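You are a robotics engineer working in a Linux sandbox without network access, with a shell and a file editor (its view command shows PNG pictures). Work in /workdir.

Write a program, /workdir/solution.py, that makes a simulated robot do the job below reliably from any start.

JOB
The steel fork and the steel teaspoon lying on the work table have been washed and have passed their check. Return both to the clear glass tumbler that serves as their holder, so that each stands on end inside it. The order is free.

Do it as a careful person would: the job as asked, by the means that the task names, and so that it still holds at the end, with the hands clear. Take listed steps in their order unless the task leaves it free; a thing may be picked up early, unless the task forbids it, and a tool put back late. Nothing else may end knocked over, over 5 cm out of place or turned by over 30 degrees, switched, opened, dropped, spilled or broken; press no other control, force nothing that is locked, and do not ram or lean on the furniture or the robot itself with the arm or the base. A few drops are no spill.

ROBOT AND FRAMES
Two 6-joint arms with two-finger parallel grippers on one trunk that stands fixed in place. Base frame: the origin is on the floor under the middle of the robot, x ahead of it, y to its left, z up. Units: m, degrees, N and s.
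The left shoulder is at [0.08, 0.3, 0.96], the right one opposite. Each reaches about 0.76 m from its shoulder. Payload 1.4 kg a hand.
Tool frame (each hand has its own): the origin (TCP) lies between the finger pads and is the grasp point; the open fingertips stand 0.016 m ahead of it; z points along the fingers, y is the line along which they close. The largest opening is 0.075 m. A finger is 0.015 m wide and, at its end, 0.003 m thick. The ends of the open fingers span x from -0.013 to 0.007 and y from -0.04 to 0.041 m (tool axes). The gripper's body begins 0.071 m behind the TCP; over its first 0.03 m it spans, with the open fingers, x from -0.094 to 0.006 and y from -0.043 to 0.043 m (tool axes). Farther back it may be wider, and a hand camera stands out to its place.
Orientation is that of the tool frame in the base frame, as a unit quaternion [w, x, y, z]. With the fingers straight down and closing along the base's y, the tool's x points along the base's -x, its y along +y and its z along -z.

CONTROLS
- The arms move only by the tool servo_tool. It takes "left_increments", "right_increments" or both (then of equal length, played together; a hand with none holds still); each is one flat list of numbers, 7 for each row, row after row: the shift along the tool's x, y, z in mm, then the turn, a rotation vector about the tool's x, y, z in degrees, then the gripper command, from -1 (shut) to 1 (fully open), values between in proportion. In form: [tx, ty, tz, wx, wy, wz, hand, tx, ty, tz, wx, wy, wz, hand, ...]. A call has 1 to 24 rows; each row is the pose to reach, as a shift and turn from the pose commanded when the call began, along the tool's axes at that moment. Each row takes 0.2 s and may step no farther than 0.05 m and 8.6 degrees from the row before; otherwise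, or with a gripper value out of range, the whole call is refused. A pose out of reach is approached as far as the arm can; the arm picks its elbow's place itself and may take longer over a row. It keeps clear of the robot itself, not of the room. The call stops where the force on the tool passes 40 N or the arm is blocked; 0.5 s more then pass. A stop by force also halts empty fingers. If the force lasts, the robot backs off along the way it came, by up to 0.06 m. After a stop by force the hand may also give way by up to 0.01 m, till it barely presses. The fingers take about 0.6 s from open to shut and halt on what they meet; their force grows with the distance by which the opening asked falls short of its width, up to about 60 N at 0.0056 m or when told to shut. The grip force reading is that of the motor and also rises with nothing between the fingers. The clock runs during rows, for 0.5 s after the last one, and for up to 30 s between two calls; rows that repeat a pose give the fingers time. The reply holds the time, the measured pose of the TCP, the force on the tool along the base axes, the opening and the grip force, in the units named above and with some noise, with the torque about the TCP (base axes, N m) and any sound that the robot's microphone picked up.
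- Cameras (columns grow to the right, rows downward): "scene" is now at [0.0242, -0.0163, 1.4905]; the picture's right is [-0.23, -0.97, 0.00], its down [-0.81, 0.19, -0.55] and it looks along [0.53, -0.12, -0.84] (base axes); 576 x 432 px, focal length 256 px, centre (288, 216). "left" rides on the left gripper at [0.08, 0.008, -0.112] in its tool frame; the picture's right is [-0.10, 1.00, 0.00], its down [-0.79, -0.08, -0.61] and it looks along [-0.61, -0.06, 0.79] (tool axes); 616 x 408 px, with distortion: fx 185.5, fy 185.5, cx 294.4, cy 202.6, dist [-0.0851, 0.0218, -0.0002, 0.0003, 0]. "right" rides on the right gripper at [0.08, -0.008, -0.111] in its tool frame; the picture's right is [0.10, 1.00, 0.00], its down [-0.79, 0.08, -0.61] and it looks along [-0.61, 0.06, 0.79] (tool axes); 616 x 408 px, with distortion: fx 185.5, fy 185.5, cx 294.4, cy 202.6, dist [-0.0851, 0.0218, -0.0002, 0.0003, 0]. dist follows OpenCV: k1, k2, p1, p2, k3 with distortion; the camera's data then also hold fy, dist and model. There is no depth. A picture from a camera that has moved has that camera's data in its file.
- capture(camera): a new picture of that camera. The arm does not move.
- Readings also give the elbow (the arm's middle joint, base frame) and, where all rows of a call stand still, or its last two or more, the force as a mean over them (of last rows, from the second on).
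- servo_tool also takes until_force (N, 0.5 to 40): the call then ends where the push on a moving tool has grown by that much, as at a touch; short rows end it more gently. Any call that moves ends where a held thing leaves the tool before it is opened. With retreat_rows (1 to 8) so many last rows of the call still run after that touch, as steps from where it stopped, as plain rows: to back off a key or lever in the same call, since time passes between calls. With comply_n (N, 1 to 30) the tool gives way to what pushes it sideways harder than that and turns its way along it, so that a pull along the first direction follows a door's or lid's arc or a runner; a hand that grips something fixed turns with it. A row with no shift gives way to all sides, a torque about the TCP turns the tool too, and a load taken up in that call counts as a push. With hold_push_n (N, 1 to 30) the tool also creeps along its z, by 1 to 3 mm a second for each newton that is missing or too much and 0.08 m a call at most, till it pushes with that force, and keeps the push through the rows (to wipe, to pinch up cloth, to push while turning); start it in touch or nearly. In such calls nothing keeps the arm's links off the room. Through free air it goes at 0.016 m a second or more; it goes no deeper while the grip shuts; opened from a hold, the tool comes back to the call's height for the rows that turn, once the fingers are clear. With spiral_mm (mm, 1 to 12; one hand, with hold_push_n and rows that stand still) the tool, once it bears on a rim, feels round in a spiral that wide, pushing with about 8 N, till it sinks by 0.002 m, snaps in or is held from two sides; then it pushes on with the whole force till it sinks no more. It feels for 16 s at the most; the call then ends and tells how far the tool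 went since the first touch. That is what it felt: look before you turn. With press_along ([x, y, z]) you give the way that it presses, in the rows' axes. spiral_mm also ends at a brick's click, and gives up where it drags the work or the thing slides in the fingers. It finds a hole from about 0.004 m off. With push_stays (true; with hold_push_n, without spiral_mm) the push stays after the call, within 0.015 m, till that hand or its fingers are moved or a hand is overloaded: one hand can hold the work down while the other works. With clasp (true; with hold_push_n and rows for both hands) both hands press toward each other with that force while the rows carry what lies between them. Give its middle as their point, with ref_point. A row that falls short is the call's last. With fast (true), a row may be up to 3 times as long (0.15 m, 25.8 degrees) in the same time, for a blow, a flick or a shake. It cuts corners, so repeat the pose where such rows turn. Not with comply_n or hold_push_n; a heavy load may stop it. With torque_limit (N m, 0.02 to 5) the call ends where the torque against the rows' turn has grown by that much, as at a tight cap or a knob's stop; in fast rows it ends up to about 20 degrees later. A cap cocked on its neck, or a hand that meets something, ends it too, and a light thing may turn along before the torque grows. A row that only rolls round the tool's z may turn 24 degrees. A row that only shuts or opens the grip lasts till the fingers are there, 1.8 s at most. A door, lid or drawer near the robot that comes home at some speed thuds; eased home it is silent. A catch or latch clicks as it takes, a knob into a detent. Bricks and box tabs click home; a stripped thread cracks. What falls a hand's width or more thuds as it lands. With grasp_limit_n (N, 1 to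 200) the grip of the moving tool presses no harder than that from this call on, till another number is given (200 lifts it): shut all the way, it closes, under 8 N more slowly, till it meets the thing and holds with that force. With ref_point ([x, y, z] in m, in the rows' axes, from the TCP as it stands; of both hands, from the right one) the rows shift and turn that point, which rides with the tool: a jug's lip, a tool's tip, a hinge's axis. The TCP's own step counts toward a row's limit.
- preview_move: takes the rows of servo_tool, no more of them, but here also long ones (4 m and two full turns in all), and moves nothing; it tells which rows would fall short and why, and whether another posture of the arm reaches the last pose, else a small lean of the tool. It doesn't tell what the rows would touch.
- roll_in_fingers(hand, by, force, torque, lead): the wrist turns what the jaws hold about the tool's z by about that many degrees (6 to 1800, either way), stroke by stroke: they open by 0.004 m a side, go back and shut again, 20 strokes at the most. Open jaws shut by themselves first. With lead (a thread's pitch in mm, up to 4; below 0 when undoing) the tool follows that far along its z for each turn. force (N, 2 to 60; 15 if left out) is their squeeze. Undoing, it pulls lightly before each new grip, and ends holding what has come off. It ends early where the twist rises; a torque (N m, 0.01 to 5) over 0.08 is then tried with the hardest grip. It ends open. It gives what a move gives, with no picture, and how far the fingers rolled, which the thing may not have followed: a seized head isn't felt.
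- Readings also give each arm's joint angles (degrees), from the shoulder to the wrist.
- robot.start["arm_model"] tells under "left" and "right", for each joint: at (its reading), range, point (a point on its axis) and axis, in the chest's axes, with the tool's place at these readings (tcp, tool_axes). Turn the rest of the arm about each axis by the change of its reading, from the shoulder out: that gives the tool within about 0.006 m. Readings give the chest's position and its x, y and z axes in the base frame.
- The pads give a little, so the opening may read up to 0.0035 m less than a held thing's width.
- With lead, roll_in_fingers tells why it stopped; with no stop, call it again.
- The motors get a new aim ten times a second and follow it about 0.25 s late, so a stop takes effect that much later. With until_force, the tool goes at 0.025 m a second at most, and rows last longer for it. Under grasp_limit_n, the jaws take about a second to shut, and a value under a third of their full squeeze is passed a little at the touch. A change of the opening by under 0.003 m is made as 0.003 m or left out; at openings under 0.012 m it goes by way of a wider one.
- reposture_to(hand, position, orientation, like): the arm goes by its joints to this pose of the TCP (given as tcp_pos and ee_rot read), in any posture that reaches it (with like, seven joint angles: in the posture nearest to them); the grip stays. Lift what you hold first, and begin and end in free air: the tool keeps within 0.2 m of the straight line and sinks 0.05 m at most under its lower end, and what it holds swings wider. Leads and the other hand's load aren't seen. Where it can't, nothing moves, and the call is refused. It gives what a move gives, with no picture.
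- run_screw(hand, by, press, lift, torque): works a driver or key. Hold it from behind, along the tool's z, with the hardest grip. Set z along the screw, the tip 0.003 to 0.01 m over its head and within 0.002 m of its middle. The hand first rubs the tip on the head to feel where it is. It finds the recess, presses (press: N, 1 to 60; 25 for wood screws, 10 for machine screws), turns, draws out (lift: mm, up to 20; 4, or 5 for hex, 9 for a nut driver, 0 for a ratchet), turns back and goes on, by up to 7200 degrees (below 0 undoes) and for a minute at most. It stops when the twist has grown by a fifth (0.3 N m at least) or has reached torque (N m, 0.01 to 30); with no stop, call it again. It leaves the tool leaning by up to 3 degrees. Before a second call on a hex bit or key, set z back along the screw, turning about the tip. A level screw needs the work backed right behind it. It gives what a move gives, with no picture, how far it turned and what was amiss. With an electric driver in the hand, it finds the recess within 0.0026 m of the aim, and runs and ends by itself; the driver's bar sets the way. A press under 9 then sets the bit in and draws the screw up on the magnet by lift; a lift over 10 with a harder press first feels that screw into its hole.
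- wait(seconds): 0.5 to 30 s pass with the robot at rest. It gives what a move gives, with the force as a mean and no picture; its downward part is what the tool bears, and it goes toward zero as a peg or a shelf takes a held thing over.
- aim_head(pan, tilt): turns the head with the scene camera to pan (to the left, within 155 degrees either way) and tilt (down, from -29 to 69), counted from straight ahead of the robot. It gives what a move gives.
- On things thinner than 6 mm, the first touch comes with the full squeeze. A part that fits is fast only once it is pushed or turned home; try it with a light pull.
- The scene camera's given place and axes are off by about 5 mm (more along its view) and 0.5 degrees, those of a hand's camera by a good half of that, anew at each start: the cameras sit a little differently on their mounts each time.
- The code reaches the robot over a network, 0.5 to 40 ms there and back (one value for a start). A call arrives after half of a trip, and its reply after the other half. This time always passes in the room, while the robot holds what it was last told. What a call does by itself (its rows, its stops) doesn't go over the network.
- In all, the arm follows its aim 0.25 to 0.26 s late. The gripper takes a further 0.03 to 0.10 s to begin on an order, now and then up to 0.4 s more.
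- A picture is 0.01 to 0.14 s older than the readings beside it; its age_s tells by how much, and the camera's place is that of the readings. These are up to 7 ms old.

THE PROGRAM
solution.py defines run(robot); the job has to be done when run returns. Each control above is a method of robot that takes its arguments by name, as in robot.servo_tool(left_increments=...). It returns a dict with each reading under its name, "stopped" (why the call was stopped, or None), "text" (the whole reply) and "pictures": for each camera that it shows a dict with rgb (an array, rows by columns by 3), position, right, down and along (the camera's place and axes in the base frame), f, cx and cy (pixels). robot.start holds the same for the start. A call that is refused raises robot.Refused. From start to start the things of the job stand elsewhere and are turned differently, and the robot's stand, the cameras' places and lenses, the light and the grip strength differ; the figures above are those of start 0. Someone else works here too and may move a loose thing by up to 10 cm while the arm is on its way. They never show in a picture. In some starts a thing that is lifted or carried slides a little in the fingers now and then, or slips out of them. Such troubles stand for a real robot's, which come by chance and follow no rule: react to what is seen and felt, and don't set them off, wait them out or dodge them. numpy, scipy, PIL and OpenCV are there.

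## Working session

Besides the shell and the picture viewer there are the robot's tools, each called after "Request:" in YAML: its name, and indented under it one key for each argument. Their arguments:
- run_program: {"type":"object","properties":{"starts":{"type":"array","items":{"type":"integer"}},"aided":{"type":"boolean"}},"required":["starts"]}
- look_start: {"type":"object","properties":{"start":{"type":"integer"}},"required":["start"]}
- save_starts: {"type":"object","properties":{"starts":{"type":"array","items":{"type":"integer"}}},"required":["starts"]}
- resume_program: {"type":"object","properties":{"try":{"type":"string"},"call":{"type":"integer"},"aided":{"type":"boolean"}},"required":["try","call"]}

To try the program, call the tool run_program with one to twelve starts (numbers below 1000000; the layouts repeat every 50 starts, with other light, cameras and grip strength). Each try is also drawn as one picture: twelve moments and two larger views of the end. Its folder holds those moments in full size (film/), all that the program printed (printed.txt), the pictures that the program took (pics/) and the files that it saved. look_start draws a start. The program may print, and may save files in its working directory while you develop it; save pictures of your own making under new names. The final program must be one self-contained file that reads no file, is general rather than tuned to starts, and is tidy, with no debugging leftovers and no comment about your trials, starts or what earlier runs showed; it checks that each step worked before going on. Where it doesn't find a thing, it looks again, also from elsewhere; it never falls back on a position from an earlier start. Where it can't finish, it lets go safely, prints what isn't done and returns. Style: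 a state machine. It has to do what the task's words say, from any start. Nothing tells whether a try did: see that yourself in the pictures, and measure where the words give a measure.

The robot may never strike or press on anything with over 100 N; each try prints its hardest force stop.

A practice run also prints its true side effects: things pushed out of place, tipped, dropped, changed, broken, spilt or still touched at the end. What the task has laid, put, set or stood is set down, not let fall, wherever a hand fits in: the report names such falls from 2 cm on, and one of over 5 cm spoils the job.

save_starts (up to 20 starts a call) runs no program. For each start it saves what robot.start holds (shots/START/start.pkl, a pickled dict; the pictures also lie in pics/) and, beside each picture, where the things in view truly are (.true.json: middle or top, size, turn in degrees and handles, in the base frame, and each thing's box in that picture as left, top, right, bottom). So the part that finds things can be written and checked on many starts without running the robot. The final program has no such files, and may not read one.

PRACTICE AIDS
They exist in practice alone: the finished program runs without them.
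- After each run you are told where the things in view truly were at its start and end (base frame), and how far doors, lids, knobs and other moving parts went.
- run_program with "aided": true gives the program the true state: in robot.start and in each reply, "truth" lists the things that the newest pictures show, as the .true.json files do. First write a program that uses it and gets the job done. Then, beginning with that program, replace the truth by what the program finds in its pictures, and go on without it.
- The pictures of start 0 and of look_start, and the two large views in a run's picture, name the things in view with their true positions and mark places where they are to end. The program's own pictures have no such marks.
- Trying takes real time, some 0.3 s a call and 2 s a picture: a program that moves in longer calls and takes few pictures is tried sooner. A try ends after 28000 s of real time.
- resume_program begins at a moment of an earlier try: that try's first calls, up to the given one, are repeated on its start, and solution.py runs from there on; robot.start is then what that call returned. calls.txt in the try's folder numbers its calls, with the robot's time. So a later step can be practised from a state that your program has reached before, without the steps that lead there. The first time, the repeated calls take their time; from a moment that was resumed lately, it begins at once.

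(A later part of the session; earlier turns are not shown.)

Request:
run_program:
  starts: [50,53,56,60,64,73,77,88]
  aided: true

```text
start 50: the program ran to its end; ended at 173 s after 108 calls; force stops 0; side effects: none; picture: runs/024_start50/film.png
truly, at the start (base frame, m): fork middle [0.432, -0.012, 0.911], turned -110.0 degrees; tumbler top [0.61, -0.175, 0.912], turned 93.0 degrees; teaspoon middle [0.413, -0.211, 0.907], turned -147.0 degrees; tumbler middle [0.61, -0.175, 0.946], turned 93.0 degrees; cutlery drawer middle [0.556, 0.027, 0.768], slid to 0.0 (shut 0.0, open 0.34); utensil drawer middle [0.556, -0.55, 0.768], slid to 0.0 (shut 0.0, open 0.34)
truly, at the end (base frame, m): fork middle [0.631, -0.162, 1.008], turned -154.0 degrees; tumbler top [0.61, -0.175, 0.912], turned 93.0 degrees; teaspoon middle [0.634, -0.169, 0.974], turned -165.0 degrees; utensil drawer middle [0.556, -0.55, 0.768], slid to 0.0 (shut 0.0, open 0.34)
truly, parts that move: cutlery drawer slides from 0 (shut) to 340 (open) mm: 0 at the start, 0 to 0 on the way, 0 at the end; utensil drawer slides from 0 (shut) to 340 (open) mm: 0 at the start, 0 to 0 on the way, 0 at the end; wire clamp lever turns from 0 (shut) to 155 (open) degrees: -0 at the start, -0 to -0 on the way, -0 at the end; wooden jar lid turns from 0 (shut) to 125 (open) degrees: -0 at the start, -0 to -0 on the way, -0 at the end; wire clamp loop turns from 0 (shut) to 235 (open) degrees: -0.3 at the start, -0.3 to -0.3 on the way, -0.3 at the end; wire clamp bow slides from 0 (shut) to 9 (open) mm: 1.5 at the start, 1.5 to 1.5 on the way, 1.5 at the end
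Setback in step 'approach': the teaspoon is not where it was seen
The teaspoon stands in the glass.
The fork stands in the glass.

start 53: the program ran to its end; ended at 292 s after 167 calls; force stops 0; side effects: none; picture: runs/024_start53/film.png
truly, at the start (base frame, m): fork middle [0.376, 0.123, 0.911], turned -70.0 degrees; tumbler top [0.675, -0.137, 0.912], turned -29.0 degrees; teaspoon middle [0.544, -0.052, 0.907], turned 111.0 degrees; utensil drawer middle [0.506, -0.55, 0.768], slid to 0.0 (shut 0.0, open 0.34); cutlery drawer middle [0.506, 0.027, 0.768], slid to 0.0 (shut 0.0, open 0.34)
truly, at the end (base frame, m): fork middle [0.706, -0.129, 0.991], turned -172.0 degrees; tumbler top [0.675, -0.137, 0.912], turned -29.0 degrees; teaspoon middle [0.698, -0.124, 0.974], turned -98.0 degrees; utensil drawer middle [0.506, -0.55, 0.768], slid to 0.0 (shut 0.0, open 0.34)
truly, parts that move: utensil drawer slides from 0 (shut) to 340 (open) mm: 0 at the start, 0 to 0 on the way, 0 at the end; cutlery drawer slides from 0 (shut) to 340 (open) mm: 0 at the start, 0 to 0 on the way, 0 at the end; wire clamp lever turns from 0 (shut) to 155 (open) degrees: -0 at the start, -0 to -0 on the way, -0 at the end; wire clamp bow slides from 0 (shut) to 9 (open) mm: 1.5 at the start, 1.5 to 1.5 on the way, 1.5 at the end; wooden jar lid turns from 0 (shut) to 125 (open) degrees: -0 at the start, -0 to -0 on the way, -0 at the end
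Setback in step 'lay': the left hand was stopped: stopped in row 6 (left hand): the held thing left the tool; the commanded pose is now the measured one
Setback in step 'pinch': the right hand was stopped: stopped in row 10 (right hand): the held thing left the tool; the commanded pose is now the measured one
The teaspoon stands in the glass.
The fork stands in the glass.

start 56: the program ran to its end; ended at 161 s after 94 calls; force stops 0; side effects: none; picture: runs/024_start56/film.png
truly, at the start (base frame, m): fork middle [0.342, 0.126, 0.911], turned -129.0 degrees; tumbler top [0.73, -0.08, 0.912], turned -118.0 degrees; teaspoon middle [0.4, -0.217, 0.907], turned 83.0 degrees; utensil drawer middle [0.506, -0.5, 0.768], slid to 0.0 (shut 0.0, open 0.34); cutlery drawer middle [0.506, 0.077, 0.768], slid to 0.0 (shut 0.0, open 0.34)
truly, at the end (base frame, m): fork middle [0.757, -0.095, 0.99], turned 153.0 degrees; tumbler top [0.73, -0.08, 0.912], turned -118.0 degrees; teaspoon middle [0.759, -0.083, 0.976], turned -135.0 degrees; utensil drawer middle [0.506, -0.5, 0.768], slid to 0.0 (shut 0.0, open 0.34)
truly, parts that move: utensil drawer slides from 0 (shut) to 340 (open) mm: 0 at the start, 0 to 0 on the way, 0 at the end; cutlery drawer slides from 0 (shut) to 340 (open) mm: 0 at the start, 0 to 0 on the way, 0 at the end; wooden jar lid turns from 0 (shut) to 125 (open) degrees: -0 at the start, -0 to -0 on the way, -0 at the end; wire clamp lever turns from 0 (shut) to 155 (open) degrees: -0 at the start, -0 to -0 on the way, -0 at the end; wire clamp loop turns from 0 (shut) to 235 (open) degrees: -0.3 at the start, -0.3 to -0.3 on the way, -0.3 at the end; wire clamp bow slides from 0 (shut) to 9 (open) mm: 1.5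 at the start, 1.5 to 1.5 on the way, 1.5 at the end
The teaspoon stands in the glass.
The fork stands in the glass.

start 60: the program ran to its end; ended at 210 s after 112 calls; force stops 0; side effects: none; picture: runs/024_start60/film.png
truly, at the start (base frame, m): fork middle [0.497, 0.114, 0.911], turned 37.0 degrees; tumbler top [0.698, 0.114, 0.912], turned -107.0 degrees; teaspoon middle [0.499, -0.169, 0.907], turned 97.0 degrees; cutlery drawer middle [0.506, 0.127, 0.768], slid to 0.0 (shut 0.0, open 0.34); utensil drawer middle [0.506, -0.45, 0.768], slid to 0.0 (shut 0.0, open 0.34); tumbler middle [0.698, 0.114, 0.946], turned -107.0 degrees
truly, at the end (base frame, m): fork middle [0.724, 0.102, 0.992], turned 157.0 degrees; tumbler top [0.698, 0.114, 0.912], turned -107.0 degrees; teaspoon middle [0.725, 0.106, 0.975], turned 115.0 degrees; utensil drawer middle [0.506, -0.45, 0.768], slid to 0.0 (shut 0.0, open 0.34)
truly, parts that move: cutlery drawer slides from 0 (shut) to 340 (open) mm: 0 at the start, 0 to 0 on the way, 0 at the end; utensil drawer slides from 0 (shut) to 340 (open) mm: 0 at the start, 0 to 0 on the way, 0 at the end; wire clamp lever turns from 0 (shut) to 155 (open) degrees: -0 at the start, -0 to -0 on the way, -0 at the end; wire clamp bow slides from 0 (shut) to 9 (open) mm: 1.5 at the start, 1.5 to 1.5 on the way, 1.5 at the end; wooden jar lid turns from 0 (shut) to 125 (open) degrees: -0 at the start, -0 to -0 on the way, -0 at the end; wire clamp loop turns from 0 (shut) to 235 (open) degrees: -0.3 at the start, -0.3 to -0.3 on the way, -0.3 at the end
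The teaspoon stands in the glass.
The fork stands in the glass.

start 64: the program ran to its end; ended at 149 s after 87 calls; force stops 0; side effects: none; picture: runs/024_start64/film.png
truly, at the start (base frame, m): fork middle [0.35, 0.243, 0.911], turned 51.0 degrees; tumbler top [0.549, 0.105, 0.912], turned 172.0 degrees; teaspoon middle [0.466, -0.073, 0.907], turned -141.0 degrees; tumbler middle [0.549, 0.105, 0.946], turned 172.0 degrees; utensil drawer middle [0.506, -0.5, 0.768], slid to 0.0 (shut 0.0, open 0.34); cutlery drawer middle [0.506, 0.077, 0.768], slid to 0.0 (shut 0.0, open 0.34)
truly, at the end (base frame, m): fork middle [0.578, 0.095, 0.99], turned 160.0 degrees; tumbler top [0.549, 0.105, 0.912], turned 172.0 degrees; teaspoon middle [0.578, 0.107, 0.975], turned -124.0 degrees; utensil drawer middle [0.506, -0.5, 0.768], slid to 0.0 (shut 0.0, open 0.34)
truly, parts that move: utensil drawer slides from 0 (shut) to 340 (open) mm: 0 at the start, 0 to 0 on the way, 0 at the end; cutlery drawer slides from 0 (shut) to 340 (open) mm: 0 at the start, 0 to 0 on the way, 0 at the end; wire clamp bow slides from 0 (shut) to 9 (open) mm: 1.5 at the start, 1.5 to 1.5 on the way, 1.5 at the end; wire clamp lever turns from 0 (shut) to 155 (open) degrees: -0 at the start, -0 to -0 on the way, -0 at the end; wooden jar lid turns from 0 (shut) to 125 (open) degrees: -0 at the start, -0 to -0 on the way, -0 at the end
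The teaspoon stands in the glass.
The fork stands in the glass.

start 73: the program ran to its end; ended at 163 s after 95 calls; force stops 0; side effects: none; picture: runs/024_start73/film.png
truly, at the start (base frame, m): fork middle [0.415, 0.218, 0.911], turned -91.0 degrees; tumbler top [0.6, -0.061, 0.912], turned -38.0 degrees; teaspoon middle [0.402, -0.137, 0.907], turned 140.0 degrees; cutlery drawer middle [0.506, 0.127, 0.768], slid to 0.0 (shut 0.0, open 0.34); utensil drawer middle [0.506, -0.45, 0.768], slid to 0.0 (shut 0.0, open 0.34)
truly, at the end (base frame, m): fork middle [0.614, -0.092, 0.994], turned 131.0 degrees; teaspoon middle [0.63, -0.054, 0.98], turned -131.0 degrees; utensil drawer middle [0.506, -0.45, 0.768], slid to 0.0 (shut 0.0, open 0.34)
truly, parts that move: cutlery drawer slides from 0 (shut) to 340 (open) mm: 0 at the start, 0 to 0 on the way, 0 at the end; utensil drawer slides from 0 (shut) to 340 (open) mm: 0 at the start, 0 to 0 on the way, 0 at the end; wire clamp lever turns from 0 (shut) to 155 (open) degrees: -0 at the start, -0 to -0 on the way, -0 at the end; wire clamp bow slides from 0 (shut) to 9 (open) mm: 1.5 at the start, 1.5 to 1.5 on the way, 1.5 at the end; wooden jar lid turns from 0 (shut) to 125 (open) degrees: -0 at the start, -0 to -0 on the way, -0 at the end
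The teaspoon stands in the glass.
The fork stands in the glass.

start 77: the program ran to its end; ended at 379 s after 209 calls; force stops 1, the hardest at 40 N; side effects: none; picture: runs/024_start77/film.png
truly, at the start (base frame, m): fork middle [0.434, 0.225, 0.911], turned -167.0 degrees; tumbler top [0.735, -0.077, 0.912], turned 104.0 degrees; teaspoon middle [0.479, -0.144, 0.907], turned 124.0 degrees; utensil drawer middle [0.506, -0.55, 0.768], slid to 0.0 (shut 0.0, open 0.34); cutlery drawer middle [0.506, 0.027, 0.768], slid to 0.0 (shut 0.0, open 0.34)
truly, at the end (base frame, m): fork middle [0.766, -0.076, 0.99], turned -177.0 degrees; tumbler top [0.735, -0.077, 0.912], turned 104.0 degrees; teaspoon middle [0.763, -0.07, 0.975], turned -113.0 degrees; utensil drawer middle [0.506, -0.55, 0.768], slid to 0.0 (shut 0.0, open 0.34)
truly, parts that move: utensil drawer slides from 0 (shut) to 340 (open) mm: 0 at the start, 0 to 0 on the way, 0 at the end; cutlery drawer slides from 0 (shut) to 340 (open) mm: 0 at the start, 0 to 0 on the way, 0 at the end; wire clamp lever turns from 0 (shut) to 155 (open) degrees: -0 at the start, -0 to -0 on the way, -0 at the end; wire clamp bow slides from 0 (shut) to 9 (open) mm: 1.5 at the start, 1.5 to 1.5 on the way, 1.5 at the end; wooden jar lid turns from 0 (shut) to 125 (open) degrees: -0 at the start, -0 to -0 on the way, -0 at the end
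Setback in step 'lay': the left hand was stopped: stopped in row 9 (left hand): the held thing left the tool; the commanded pose is now the measured one
Setback in step 'sight': the right hand was stopped: stopped in row 11 (right hand): the held thing left the tool; the commanded pose is now the measured one
Setback in step 'insert': the left hand was stopped: stopped in row 13 (left hand): the force on the tool passed its limit at 40 N (the readings are from after the stop); the commanded pose is now the measured one
Setback in step 'pinch': the left hand was stopped: stopped in row 7 (left hand): the held thing left the tool; the commanded pose is now the measured one
The teaspoon stands in the glass.
The fork stands in the glass.

start 88: the program ran to its end; ended at 159 s after 89 calls; force stops 0; side effects: none; picture: runs/024_start88/film.png
truly, at the start (base frame, m): fork middle [0.387, 0.127, 0.911], turned -155.0 degrees; tumbler top [0.643, 0.026, 0.912], turned 174.0 degrees; teaspoon middle [0.492, -0.23, 0.907], turned -147.0 degrees; utensil drawer middle [0.506, -0.55, 0.768], slid to 0.0 (shut 0.0, open 0.34); cutlery drawer middle [0.506, 0.027, 0.768], slid to 0.0 (shut 0.0, open 0.34); tumbler middle [0.643, 0.026, 0.946], turned 174.0 degrees
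truly, at the end (base frame, m): fork middle [0.674, 0.022, 0.99], turned 171.0 degrees; tumbler top [0.643, 0.026, 0.912], turned 174.0 degrees; teaspoon middle [0.654, 0.038, 0.97], turned -165.0 degrees; utensil drawer middle [0.506, -0.55, 0.768], slid to 0.0 (shut 0.0, open 0.34)
truly, parts that move: utensil drawer slides from 0 (shut) to 340 (open) mm: 0 at the start, 0 to 0 on the way, 0 at the end; cutlery drawer slides from 0 (shut) to 340 (open) mm: 0 at the start, 0 to 0 on the way, 0 at the end; wire clamp lever turns from 0 (shut) to 155 (open) degrees: -0 at the start, -0 to -0 on the way, -0 at the end; wire clamp bow slides from 0 (shut) to 9 (open) mm: 1.5 at the start, 1.5 to 1.5 on the way, 1.5 at the end; wooden jar lid turns from 0 (shut) to 125 (open) degrees: -0 at the start, -0 to -0 on the way, -0 at the end; wire clamp loop turns from 0 (shut) to 235 (open) degrees: -0.3 at the start, -0.3 to -0.3 on the way, -0.3 at the end
The teaspoon stands in the glass.
The fork stands in the glass.
```

```bash
cd /workdir; tail -qn1 runs/024*/trace.txt; for r in runs/024*; do echo "== $r"; grep -E "FLIP|flip gap|SETBACK|^release|^insert|sight_rim|find_near" $r/trace.txt | python -c "
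import sys,re
out=''
for l in sys.stdin:
    m=re.search(r'find_near (\S+) (\S+) .*err (\[.*?\]).*tilt (\d+)',l)
    if m:
        if '/' not in m[1]: out+=f'\n   {m[1]} tilt {m[4]}: {m[2]} {m[3]}'
        else: out+=f' | {m[1].split(\"/\")[1]} {m[2]} {m[3]}'
    else: out+='\n'+l.rstrip()[:140]
print(out[1:])
"; done
```

```text
END 108 172.7 [('fork', array([21, 13, 16]), [0.915, 1.1], 63), ('teaspoon', array([ 24,   6, -18]), [0.908, 1.04], 64)]
END 167 292.3 [('fork', array([31,  8, -1]), [0.902, 1.08], 59), ('teaspoon', array([ 23,  13, -18]), [0.905, 1.042], 80)]
END 94 160.5 [('fork', array([ 27, -15,  -2]), [0.902, 1.079], 58), ('teaspoon', array([ 29,  -3, -16]), [0.906, 1.045], 74)]
END 112 209.6 [('fork', array([ 26, -12,   0]), [0.902, 1.082], 60), ('teaspoon', array([ 27,  -8, -17]), [0.906, 1.044], 69)]
END 87 148.7 [('fork', array([ 29, -10,  -2]), [0.902, 1.079], 58), ('teaspoon', array([ 29,   2, -17]), [0.905, 1.045], 75)]
END 95 162.6 [('fork', array([ 14, -31,   2]), [0.903, 1.085], 61), ('teaspoon', array([ 30,   7, -12]), [0.909, 1.052], 93)]
END 209 379.4 [('fork', array([31,  1, -2]), [0.902, 1.078], 58), ('teaspoon', array([ 28,   7, -17]), [0.905, 1.045], 75)]
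END 89 159.3 [('fork', array([31, -4, -2]), [0.902, 1.078], 58), ('teaspoon', array([ 11,  12, -22]), [0.908, 1.033], 56)]
== runs/024_start50
FLIP teaspoon -3
   teaspoon tilt 18: -0.20 [14 78  9] | down -0.23 [ 4 82  6] | edge 0.22 [31 49  7] | edge -0.20 [18 74  8]
   teaspoon tilt 18: 0.87 [-1  2 -4]
   teaspoon tilt 18: 0.76 [ 0  1 -1]
   teaspoon tilt 18: 0.78 [0 0 0]
   teaspoon tilt 18: 0.78 [ 1  1 -1]
      sight_rim 0.90 give [-0.8  0.5 -1.2] glass [-4  3]
insert call 47 t 72 gap 6.3 true-model(ahead,left,up) [-5  1  0] z [1.028, 1.141] tilt 47 lag -3 cost 0.7
release call 56 t 85 gap 6.3 true-model(ahead,left,up) [-6  0  1] z [0.914, 1.054] tilt 75 lag 5
   fork tilt 0: 0.86 [-2  1  4]
   fork tilt 0: 0.85 [-2 -3  3]
   fork tilt 0: 0.82 [ 0 -1  2]
   fork tilt 0: 0.82 [0 0 2]
      sight_rim 0.88 give [-1.6  0.7 -1.8] glass [-4  2]
insert call 92 t 144 gap 7.7 true-model(ahead,left,up) [-3  1  1] z [1.022, 1.145] tilt 32 lag -9 cost 1.0
release call 102 t 160 gap 7.7 true-model(ahead,left,up) [-5 -2  4] z [0.93, 1.126] tilt 78 lag 8
== runs/024_start53
   teaspoon tilt 0: 0.60 [ 3  4 -9]
   teaspoon tilt 5: 0.83 [ 3  0 -2]
   teaspoon tilt 0: 0.80 [ 0  3 -6]
   teaspoon tilt 0: 0.57 [ 3 -2 -2]
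      sight_rim 0.86 give [ 3.4 -2.5  1.6] glass [  8 -14]
insert call 47 t 74 gap 1.8 true-model(ahead,left,up) [-5 -3 -3] z [1.033, 1.153] tilt 100 lag -1 cost 1.0
release call 56 t 88 gap 1.8 true-model(ahead,left,up) [-4 -5 -1] z [0.913, 1.054] tilt 101 lag 9
   fork tilt 0: 0.77 [  2 -15   1]
   fork tilt 0: 0.77 [  0 -12   3]
  SETBACK Setback('the left hand was stopped: stopped in row 6 (left hand): the held thing left the tool; the commanded pose is now the meas
   fork tilt 0: 0.61 [  2 -13   2]
   fork tilt 0: 0.72 [  6 -14   1]
   fork tilt 0: 0.71 [  6 -11   1]
   fork tilt 0: 0.71 [  7 -13   1]
  SETBACK Setback('the right hand was stopped: stopped in row 10 (right hand): the held thing left the tool; the commanded pose is now the m
   fork tilt 0: 0.77 [  0 -15   0]
   fork tilt 0: 0.77 [ -2 -12   1]
   fork tilt 0: 0.87 [  1 -13   5]
   fork tilt 0: 0.76 [  4 -10   1]
      sight_rim 0.81 give [ 2.1 -2.  -0.6] glass [  9 -14]
insert call 150 t 264 gap 7.7 true-model(ahead,left,up) [-4 -1  4] z [1.03, 1.167] tilt 38 lag -4 cost 1.4
release call 161 t 279 gap 7.7 true-model(ahead,left,up) [-5 -2  3] z [0.912, 1.107] tilt 76 lag 7
== runs/024_start56
FLIP fork -3
   fork tilt 0: 0.40 [-23 -18  22] | down 0.25 [-34 -32  19] | edge 0.18 [-28 -23  16] | edge 0.12 [-31 -27  19]
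   teaspoon tilt 0: 0.90 [ 5  2 -1]
   teaspoon tilt 0: 0.91 [4 1 0]
   teaspoon tilt 0: 0.88 [4 1 0]
   teaspoon tilt 0: 0.90 [4 1 0]
      sight_rim 0.93 give [-0.7  1.5 -1.8] glass [-9  4]
insert call 44 t 66 gap 6.2 true-model(ahead,left,up) [-2  1  1] z [1.025, 1.154] tilt 60 lag 2 cost 0.4
release call 56 t 85 gap 6.2 true-model(ahead,left,up) [-3  2  0] z [0.911, 1.053] tilt 77 lag 12
   fork tilt 0: 0.88 [ 1  1 -5]
   fork tilt 0: 0.87 [-3 -3  0]
      sight_rim 0.87 give [-0.6  2.6 -1.6] glass [-8  2]
insert call 76 t 124 gap 8.0 true-model(ahead,left,up) [ 0  0 -1] z [0.987, 1.159] tilt 55 lag -4 cost 2.6
release call 86 t 141 gap 8.0 true-model(ahead,left,up) [-2  1  0] z [0.91, 1.107] tilt 85 lag -2
== runs/024_start60
FLIP teaspoon -3
   teaspoon tilt 0: 0.58 [ 1  6 -2]
   teaspoon tilt 0: 0.87 [-1  3  4]
flip gap 0.0019
   teaspoon tilt 5: 0.85 [ 1  3 -4]
   teaspoon tilt 5: 0.77 [1 0 0]
   teaspoon tilt 13: 0.92 [-2 12 -1]
   teaspoon tilt 13: 0.84 [-1 11  0]
      sight_rim 0.90 give [-0.3 -2.1  3.6] glass [6 7]
insert call 67 t 125 gap 6.4 true-model(ahead,left,up) [-6  2  0] z [1.034, 1.157] tilt 54 lag -2 cost 0.9
release call 76 t 138 gap 6.4 true-model(ahead,left,up) [-5  3  0] z [0.911, 1.052] tilt 75 lag 6
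   fork tilt 0: 0.89 [ 0 10  0]
   fork tilt 0: 0.90 [ 1 12 -1]
      sight_rim 0.90 give [-0.2 -1.8  3.8] glass [5 7]
insert call 96 t 181 gap 8.3 true-model(ahead,left,up) [-5  1  2] z [0.992, 1.181] tilt 67 lag -4 cost 1.1
release call 106 t 196 gap 8.3 true-model(ahead,left,up) [-4  2  2] z [0.908, 1.105] tilt 78 lag 1
== runs/024_start64
   teaspoon tilt 0: 0.90 [ 2 10  1]
   teaspoon tilt 0: 0.87 [ 3 10  0]
   teaspoon tilt 0: 0.82 [-1  7  3]
   teaspoon tilt 0: 0.81 [1 8 4]
      sight_rim 0.67 give [-0.9  4.1 -0.8] glass [-19   1]
insert call 33 t 54 gap 6.4 true-model(ahead,left,up) [-4  2 -6] z [1.009, 1.113] tilt 42 lag -9 cost 1.4
release call 42 t 68 gap 6.4 true-model(ahead,left,up) [-4  5 -3] z [0.91, 1.048] tilt 74 lag 4
   fork tilt 0: 0.73 [-4 -8 -1]
   fork tilt 0: 0.77 [-1  1  0]
   fork tilt 0: 0.73 [-1  0  1]
      sight_rim 0.92 give [-1.2  3.8  1.8] glass [-16   4]
insert call 71 t 120 gap 7.7 true-model(ahead,left,up) [ 2 -2 -1] z [0.996, 1.164] tilt 52 lag 2 cost 4.8
release call 81 t 136 gap 7.7 true-model(ahead,left,up) [-2 -5  1] z [0.91, 1.107] tilt 84 lag -1
== runs/024_start73
FLIP teaspoon -3
   teaspoon tilt 0: 0.66 [ 0  4 -8]
   teaspoon tilt 0: 0.88 [-1  2  0]
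flip gap 0.0021
   teaspoon tilt 18: 0.85 [0 1 1]
   teaspoon tilt 18: 0.76 [2 0 1]
      sight_rim 0.89 give [0.7 0.5 1.8] glass [-2 -6]
insert call 46 t 79 gap 6.3 true-model(ahead,left,up) [-3  0  2] z [1.026, 1.16] tilt 64 lag 6 cost 1.3
release call 57 t 95 gap 1.4 true-model(ahead,left,up) [ 1 -4  1] z [0.912, 1.055] tilt 97 lag 9
   fork tilt 0: 0.70 [4 0 0]
   fork tilt 0: 0.76 [4 1 1]
      sight_rim 0.94 give [0.2 1.3 1.2] glass [-4  1]
insert call 79 t 134 gap 8.0 true-model(ahead,left,up) [-1 -2 -1] z [0.995, 1.16] tilt 50 lag 1 cost 1.9
release call 88 t 148 gap 8.0 true-model(ahead,left,up) [-3 -5 -1] z [0.908, 1.104] tilt 78 lag 7
== runs/024_start77
FLIP fork -3
   fork tilt 0: 0.53 [ 8 -2 -3] | down 0.41 [3 0 1] | edge 0.42 [10  1 -7] | edge 0.48 [19 -2 -5]
   fork tilt 0: 0.67 [-3  3  7]
   fork tilt 0: 0.76 [-3  2  1]
flip gap 0.0022
   teaspoon tilt 0: 0.90 [-5  8 -4]
   teaspoon tilt 0: 0.88 [-2  5 -2]
  SETBACK Setback('the right hand was stopped: stopped in row 11 (right hand): the held thing left the tool; the commanded pose is now the m
   teaspoon tilt 13: 0.84 [-1  3 -7]
   teaspoon tilt 13: 0.75 [-3  3 -3]
   teaspoon tilt 0: 0.91 [-8  4 -4]
   teaspoon tilt 0: 0.84 [-5  3 -2]
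      sight_rim 0.86 give [ 1.2 -2.4  0.8] glass [ 6 -3]
insert call 82 t 142 gap 6.2 true-model(ahead,left,up) [-4  3  4] z [1.045, 1.172] tilt 58 lag 1 cost 1.2
release call 92 t 157 gap 6.0 true-model(ahead,left,up) [-5  5  4] z [0.918, 1.057] tilt 75 lag 3
   fork tilt 0: 0.83 [-3 -4  5]
   fork tilt 0: 0.74 [-3 -3  1]
      sight_rim 0.59 give [-1.   4.9 -2. ] glass [-13   2]
insert call 112 t 198 gap 7.8 true-model(ahead,left,up) [ 3  1 -5] z [0.967, 1.155] tilt 67 lag -5 cost 2.5
  SETBACK Setback('the left hand was stopped: stopped in row 13 (left hand): the force on the tool passed its limit at 40 N (the readings ar
   fork tilt 0: 0.81 [ 1 -4  3]
   fork tilt 0: 0.79 [-1 -4  2]
  SETBACK Setback('the left hand was stopped: stopped in row 7 (left hand): the held thing left the tool; the commanded pose is now the meas
   fork tilt 0: 0.86 [ 2 -7  3]
   fork tilt 0: 0.73 [-3 -4  2]
   fork tilt 0: 0.84 [-1  0 -3]
   fork tilt 0: 0.79 [ 0  2 -2]
      sight_rim 0.82 give [ 0.9 -2.5  1.2] glass [ 7 -3]
insert call 191 t 343 gap 7.8 true-model(ahead,left,up) [-5  3  1] z [1.009, 1.188] tilt 59 lag -5 cost 1.0
release call 202 t 363 gap 7.8 true-model(ahead,left,up) [-5  3  3] z [0.916, 1.111] tilt 76 lag -4
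== runs/024_start88
FLIP fork -3
   fork tilt 0: 0.88 [2 1 5]
   fork tilt 0: 0.87 [-2  3  6]
flip gap 0.0022
   teaspoon tilt 0: 0.92 [-4  2 -3]
   teaspoon tilt 0: 0.81 [-2  1 -1]
      sight_rim 0.86 give [-0.2 -0.6 -0.4] glass [-2 -1]
insert call 41 t 69 gap 6.5 true-model(ahead,left,up) [-6  1  3] z [1.031, 1.138] tilt 43 lag -2 cost 0.4
release call 51 t 85 gap 6.5 true-model(ahead,left,up) [-11   1   4] z [0.916, 1.053] tilt 69 lag 10
   fork tilt 99: 0.43 [  6 -12   3] | down 0.42 [  6 -15  -1] | edge 0.80 [  8 -10  -2] | edge 0.42 [10 39 -6]
   fork tilt 99: 0.41 [ 5 -9  3] | down 0.35 [  5 -14  -1] | edge 0.74 [ 8 -7 -2] | edge 0.37 [ 2 -1  0]
      sight_rim 0.86 give [ 0.8  3.9 -1.4] glass [-9 -1]
insert call 73 t 131 gap 2.4 true-model(ahead,left,up) [ 5 -2 -5] z [0.992, 1.163] tilt 94 lag 5 cost 1.3
release call 83 t 146 gap 2.4 true-model(ahead,left,up) [5 3 0] z [0.912, 1.109] tilt 94 lag 8
```

```bash
cd /workdir; ls; ls dev; wc -l src/*; ls runs | tail -20
```

```text
dev
pics
runs
shots
solution.py
src
start0
aided_job.py
base.py
build.sh
cam.py
close.pkl
core0.py
data.py
e1.py
e2.py
e3.py
e4.py
e5.py
e6.py
flip.py
harness.py
ins.py
kin.py
lib.py
m.py
m_old.py
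mk.sh
mont.py
moves.py
pics.py
res_A.npy
res_B1.npy
res_B2.npy
res_B3.npy
res_B4.npy
res_E0.npy
res_E1.npy
res_F1.npy
res_F2.npy
res_F3.npy
res_G.npy
sets.py
sheet0.png
sheet1.png
sheet2.png
sheet3.png
sheet4.png
show.py
slide.py
slips.py
spy.py
spy2.py
src_021
sum2.sh
summ.py
t1.py
t10.py
t11.py
t12.py
t13.py
t14.py
t15.py
t16.py
t17.py
t18.py
t19.py
t2.py
t20.py
t21.py
t22.py
t23.py
t24.py
t25.py
t26.py
t27.py
t28.py
t29.py
t3.py
t30.py
t31.py
t32.py
t33.py
t34.py
t35.py
t36.py
t37.py
t4.py
t40.py
t41.py
t42.py
t43.py
t5.py
t6.py
t7.py
t8.py
t9.py
v.png
v1.png
  180 src/10_head.py
  275 src/20_vision.py
  177 src/30_arm.py
  267 src/40_plan.py
  385 src/50_job.py
 1284 total
021_start93
021_start94
022_start83
022_start95
022_start96
022_start97
022_start98
022_start99
023_start72
023_start83
023_start86
023_start90
024_start50
024_start53
024_start56
024_start60
024_start64
024_start73
024_start77
024_start88
```

```bash
cd /workdir; cat src/10_head.py src/30_arm.py
```

```text
"""Stand the fork and the teaspoon, heads down, in the glass tumbler.

The head camera surveys the table.  A hand then finds a piece with its own camera, pinches the
handle, turns it upright, takes its bearings on the rim and lowers the piece into the glass.
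A piece that lies so that no hand can do this in one go is first laid down in a better place.
Lengths are in metres and angles in radians; a place is the frame of a piece on the table.
"""
import itertools
import math
from dataclasses import dataclass, replace

import cv2
import numpy as np
from scipy.spatial.transform import Rotation

UP = np.array([0.0, 0.0, 1.0])
DEG = math.pi / 180

TABLE_Z = 0.9
TABLE_THICKNESS = 0.03
GLASS_FLOOR_Z = TABLE_Z + 0.012
RIM_Z = TABLE_Z + 0.092
RIM_RADIUS = 0.0385
BORE_RADIUS = 0.035


@dataclass(frozen=True)
class Shape:
    """A piece of cutlery as it lies; each station is a distance from the tip of its head."""
    name: str
    stations_mm: tuple
    widths_mm: tuple
    heights_mm: tuple
    carry_at: float     # station for carrying it level: near its balance, well off the table
    stand_at: float     # station for standing it up: keeps the fingers above the rim
    bends_mm: tuple = ()    # of its spine to the left, if it lies on an edge

    @property
    def length(self):
        return self.stations_mm[-1] / 1000

    def width(self, station):
        return np.interp(station * 1000, self.stations_mm, self.widths_mm) / 1000

    def height(self, station):
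        return np.interp(station * 1000, self.stations_mm, self.heights_mm) / 1000

    def points(self, station, across=0.0):
        """Points in its own frame: origin on the table under its middle, x to the head."""
        station, across = np.broadcast_arrays(station, across)
        if self.bends_mm:
            across = across + np.interp(station * 1000, self.stations_mm, self.bends_mm) / 1000
        return np.stack([self.length / 2 - station, across, self.height(station)], -1)

    def spine(self, count):
        return self.points(np.linspace(0, self.length, count))

    def outline(self, count=21):
        """Left edge, spine and right edge at evenly spaced stations: (count, 3, 3)."""
        station = np.linspace(0, self.length, count)[:, None]
        return self.points(station, self.width(station) / 2 * [1, 0, -1])

    def turned_over(self):
        """Its shapes when it lies face down, on its left edge and on its right edge."""
        widths, heights = np.array(self.widths_mm), np.array(self.heights_mm)
        share = np.array(self.stations_mm) / self.stations_mm[-1]
        arch = heights[0] + share * (heights[-1] - heights[0]) - heights
        yield replace(self, heights_mm=tuple(arch - arch.min() + 1))
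        for side in (1, -1):
            yield replace(self, widths_mm=tuple(1.5 + widths / 4),
                          heights_mm=tuple((widths.max() * (1 - share) + widths[-1] * share) / 2),
                          bends_mm=tuple(side * (heights - 1000 * self.height(self.stand_at))))


SPOON = Shape("teaspoon",
              (0, 5, 12, 25, 35, 45, 51, 60, 90, 107, 120, 133, 140),
              (6, 16, 24, 29, 26, 13, 5, 4.5, 6.5, 7.5, 8, 8.5, 6),
              (10, 10, 10, 10, 11, 12, 12.5, 11.5, 6.3, 3.2, 1.6, 2, 3),
              carry_at=0.078, stand_at=0.094)
FORK = Shape("fork",
             (0, 15, 33, 45, 52, 60, 70, 80, 100, 120, 140, 170, 195),
             (22, 22, 23, 24, 25, 22, 13, 6, 6.5, 8, 9, 11, 9),
             (21, 9.5, 1.5, 3.5, 5.5, 8.3, 11.6, 12, 9.7, 7.3, 4.3, 1.7, 2.5),
             carry_at=0.102, stand_at=0.126)
PIECES = (SPOON, FORK)      # the short one first, so that no tall handle is in the hand's way


class Setback(Exception):
    """A step did not work out as planned."""


# ---------------------------------------------------------------- geometry

def unit(v):
    v = np.asarray(v, float)
    return v / np.linalg.norm(v, axis=-1, keepdims=True)


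def turn(vector):
    """Rotation matrices from rotation vectors, for any leading shape."""
    vector = np.asarray(vector, float)
    return Rotation.from_rotvec(vector.reshape(-1, 3)).as_matrix().reshape(vector.shape + (3,))


def turn_about(axis, angle):
    return turn(np.asarray(angle, float)[..., None] * np.eye(3)["xyz".index(axis)])


def rotation_vector(matrix):
    return Rotation.from_matrix(matrix).as_rotvec()


def level(azimuth):
    """The horizontal unit vector of this azimuth."""
    azimuth = np.asarray(azimuth, float)
    return np.stack([np.cos(azimuth), np.sin(azimuth), 0 * azimuth], -1)


def azimuth_of(v):
    return np.arctan2(v[..., 1], v[..., 0])


def flat_distance(a, b):
    return np.hypot(a[..., 0] - b[..., 0], a[..., 1] - b[..., 1])


def grid(*axes):
    """All combinations of the values, as one flat array for each axis."""
    return [a.ravel() for a in np.meshgrid(*axes, indexing="ij")]


def spread(half_range, step):
    count = round(half_range / step)
    return np.arange(-count, count + 1) * step


@dataclass
class Pose:
    """A frame, or an array of frames."""
    p: np.ndarray
    R: np.ndarray

    def __getitem__(self, index):
        return Pose(self.p[index], self.R[index])

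    def __matmul__(self, other):
        return Pose(self.p + (self.R @ other.p[..., None])[..., 0], self.R @ other.R)

    def inverse(self):
        back = np.swapaxes(self.R, -1, -2)
        return Pose(-(back @ self.p[..., None])[..., 0], back)

    def place(self, points):
        """Points (n, 3) of this frame in the outer frame: (..., n, 3)."""
        return self.p[..., None, :] + points @ np.swapaxes(self.R, -1, -2)

    def moved(self, shift):
        return Pose(self.p + shift, self.R)

    def toward(self, other, share):
        """The poses at these shares of the straight way to another."""
        share, twist = np.asarray(share)[..., None], rotation_vector(self.R.T @ other.R)
        return Pose(self.p + share * (other.p - self.p), self.R @ turn(share * twist))


IDENTITY = Pose(np.zeros(3), np.eye(3))


def lying(x, y, heading):
    """The frame of a piece that lies on the table."""
    x, y, heading = np.broadcast_arrays(x, y, heading)
    return Pose(np.stack([x, y, np.full(x.shape, TABLE_Z)], -1), turn_about("z", heading))


def aimed(azimuth, pitch, roll=0.0):
    """Tool axes that point along an azimuth, pitched down, with the hand's camera below."""
    return (turn_about("z", azimuth) @ turn_about("y", math.pi / 2 + np.asarray(pitch))
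            @ turn_about("z", roll))


# ---------------------------------------------------------------- arms

SHOULDER_OFFSET, UPPER_ARM, FOREARM, WRIST_LINK = 0.02, 0.264, 0.2523, 0.074
FOREARM_BEND = math.atan2(0.06, 0.245)
TCP_FROM_WRIST = np.array([0.044, 0.0, 0.166])
WRIST_PIVOT = np.array([-0.044, 0.0, -0.22])     # about here the loaded wrist gives way
JOINT_LOW = np.array([-140, -86, 15, -86.5, -84, -116]) * DEG
JOINT_HIGH = np.array([140, 116, 170, 86.5, 84, 116]) * DEG
MAX_ROWS = 24
FULL_OPENING = 0.075
FINGER_REACH = 0.016
FINGER_HALF_WIDTH = 0.007
CAMERA_IN_TOOL = np.array([0.08, 0.0, -0.112])

# Spheres (x, y, z, radius) in the tool frame that cover the hand, from the fingertips back.
HAND_SPHERES = np.array(
    [(x, side * y, z, radius) for x, y, z, radius in
     [(0.0, 0.015, 0.009, 0.007), (-0.003, 0.022, -0.02, 0.01), (-0.035, 0.02, -0.025, 0.012),
      (-0.005, 0.04, -0.05, 0.013), (-0.08, 0.035, -0.068, 0.014)] for side in (1, -1)]
    + [(-0.044, 0, -0.07, 0.04), (-0.044, 0, -0.12, 0.042), (-0.044, 0, -0.175, 0.05),
       (-0.044, 0, -0.24, 0.05), (0.04, 0, -0.117, 0.01), (0.085, 0, -0.118, 0.018)])
FINGERTIPS = 2
# Corners of a finger in the tool frame, with y counted outward from its pad.
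FINGER_CORNERS = [(x, y, z) for x, thickness, z in
                  [(0.007, 0.003, 0.016), (-0.007, 0.003, 0.016), (0.006, 0.03, -0.05),
                   (-0.06, 0.03, -0.05), (0.006, 0.03, -0.07), (-0.06, 0.03, -0.07)]
                  for y in (0, thickness)]
PALM_CORNERS = list(itertools.product((0.008, -0.09), (-0.06, 0.06), (-0.066, -0.15)))


class Hand:
    """One arm: its kinematics, its readings and its moves.

    Joints are counted alike for both arms: yaw, shoulder, elbow, wrist pitch, swing, roll.
    """

    def __init__(self, robot, name):
        self.robot = robot
        self.name = name
        self.side = 1 if name == "left" else -1
        self.base = np.array([0.06, 0.3 * self.side, 0.96])
        self.parked = np.array([50 * self.side, -25, 110, 50, 0, 0]) * DEG
        self.reading = robot.start
        self.commanded = self.pose
        self.opening = FULL_OPENING

    @property
    def pose(self):
        w, x, y, z = self.reading[self.name + "_ee_rot"]
        return Pose(np.array(self.reading[self.name + "_tcp_pos"], float),
                    Rotation.from_quat([x, y, z, w]).as_matrix())

    @property
    def gap(self):
        return self.reading[self.name + "_width"]

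    @property
    def lag(self):
        """How far the hand is above where it is told to be."""
        return self.pose.p[2] - self.commanded.p[2]

    def forward(self, joints):
        yaw, shoulder, elbow, pitch, swing, roll = np.moveaxis(joints, -1, 0)

        def link(angle):
            return np.sin(angle)[..., None] * level(yaw) + np.cos(angle)[..., None] * UP

        total = shoulder + elbow + pitch
        wrist = (self.base + SHOULDER_OFFSET * level(yaw) + UPPER_ARM * link(shoulder)
                 + FOREARM * link(shoulder + elbow - FOREARM_BEND) + WRIST_LINK * link(total))
        axes = (turn_about("z", yaw) @ turn_about("y", total) @ turn_about("x", -swing)
                @ turn_about("z", roll))
        return Pose(wrist + axes @ TCP_FROM_WRIST, axes)

    def joints_for(self, pose):
        """The elbow-up joints for poses, and how far each pose is inside the arm's limits."""
        wrist = pose.p - pose.R @ TCP_FROM_WRIST - self.base
        yaw = azimuth_of(wrist)
        out, x, z = level(yaw), pose.R[..., 0], pose.R[..., 2]
        swing = np.arcsin(np.clip(np.cross(out, z)[..., 2], -1, 1))
        total = np.arctan2((z * out).sum(-1), z[..., 2])
        ahead = (wrist * out).sum(-1) - SHOULDER_OFFSET - WRIST_LINK * np.sin(total)
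        above = wrist[..., 2] - WRIST_LINK * np.cos(total)
        span = np.hypot(ahead, above)
        fold = np.arccos(np.clip((span ** 2 - UPPER_ARM ** 2 - FOREARM ** 2)
                                 / (2 * UPPER_ARM * FOREARM), -1, 1))
        shoulder = np.arctan2(ahead, above) - np.arctan2(FOREARM * np.sin(fold),
                                                         UPPER_ARM + FOREARM * np.cos(fold))
        elbow = fold + FOREARM_BEND
        pitch = (total - shoulder - elbow + math.pi) % math.tau - math.pi
        unrolled = np.cos(total)[..., None] * out - np.sin(total)[..., None] * UP
        roll = np.arctan2((x * np.cross(z, unrolled)).sum(-1), (x * unrolled).sum(-1))
        joints = np.stack([yaw, shoulder, elbow, pitch, swing, roll], -1)
        to_stops = np.minimum(joints - JOINT_LOW, JOINT_HIGH - joints).min(-1)
        return joints, np.minimum(UPPER_ARM + FOREARM - span, 0.12 * to_stops)

    def spare_reach(self, pose):
        return self.joints_for(pose)[1]

    def seeming(self, place, felt_height):
        """A place as the readings have it, if the hand meets the table too high as it droops."""
        lever = -self.pose.R @ WRIST_PIVOT * [1, 1, 0]
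        droop = turn(np.cross(lever, UP) * felt_height / (lever @ lever + 0.06 ** 2))
        return Pose(place.p + felt_height * UP, droop @ place.R)

    def drawn_back(self, up, back):
        """The commanded pose, higher up and nearer to the shoulder."""
        return self.commanded.moved(up * UP - back * level(azimuth_of(self.pose.p - self.base)))

    def play(self, poses, **options):
        """Command the poses in one call, one a row."""
        rows, grip = [], 2 * self.opening / FULL_OPENING - 1
        for pose in poses:
            step = self.commanded.inverse() @ pose
            rows += [*(1000 * step.p), *(rotation_vector(step.R) / DEG), grip]
        self.reading = self.robot.servo_tool(
            **{self.name + "_increments": [float(v) for v in rows]}, **options)
        stopped = self.reading["stopped"]
        fell_short = stopped or any("out of reach" in key for key in self.reading)
        self.commanded = self.pose if fell_short else poses[-1]
        if stopped:
            raise Setback(f"the {self.name} hand was stopped: {stopped}")

    def follow(self, joint_path, pace):
        """Move along a finely sampled path of joints by `pace` a row, gently at each call's ends.

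        Turns count as lengths too: a nearly stretched arm swings if its joints are hurried.
        """
        path = self.forward(joint_path)
        twists = rotation_vector(np.swapaxes(path.R[:-1], 1, 2) @ path.R[1:])
        lengths = np.maximum.reduce([np.linalg.norm(np.diff(path.p, axis=0), axis=1),
                                     0.28 * np.linalg.norm(twists, axis=1),
                                     0.4 * np.abs(np.diff(joint_path[:, 1:3], axis=0)).max(1)])
        way = np.r_[0, np.cumsum(lengths + 1e-9)]
        ramp = max(2, round(pace / 0.007))
        calls = math.ceil(way[-1] / pace / (MAX_ROWS + 1 - ramp))
        row = np.arange(math.ceil(way[-1] / calls / pace + ramp - 1.4))
        speeds = np.tile(np.minimum(ramp, 1 + np.minimum(row, row[::-1])), calls)
        marks = np.cumsum(speeds) / speeds.sum() * way[-1]
        joints = np.stack([np.interp(marks, way, column) for column in joint_path.T], -1)
        for part in np.split(joints, calls):
            self.play([self.forward(angles) for angles in part])

    def glide(self, goal, pace=0.012):
        """Move in a straight line."""
        self.follow(self.joints_for(self.commanded.toward(goal, np.linspace(0, 1, 40)))[0], pace)

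    def steer(self, goal, pace=0.012):
        """Glide to a pose, aiming off by as much as the soft joints now miss their aim."""
        miss = np.clip(self.commanded.p - self.pose.p, -0.025, 0.025)
        aims = [goal.moved(miss * share) for share in (1, [0.5, 0.5, 1], [0, 0, 1], 0.5)]
        self.glide(next((aim for aim in aims if self.spare_reach(aim) > 0.001), goal), pace)

    def settle(self, goal):
        """Bring the reading close to a pose."""
        for _ in range(3):
            self.steer(goal)
            if np.linalg.norm(goal.p - self.pose.p) < 0.004:
                break

    def touch_down(self, pose, push):
        """Sink on a pose and past it till the table holds the hand `push` above its aim."""
        self.glide(pose.moved(0.004 * UP), pace=0.008)
        stalled = 0.0
        for _ in range(9):
            before = self.pose.p[2]
            self.glide(self.commanded.moved(-0.004 * UP))
            sunk = before - self.pose.p[2]
            stalled = stalled + 0.004 - sunk if sunk < 0.003 else 0.0
            if stalled > 0.003 and self.lag > push:
                return
        raise Setback(f"the {self.name} hand did not feel the table")

    def set_opening(self, opening, rows=4, sink=0.0, **options):
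        self.opening = opening
        self.play([self.commanded.moved(-sink * min(1, row / 2) * UP)
                   for row in range(1, rows + 1)], **options)
```

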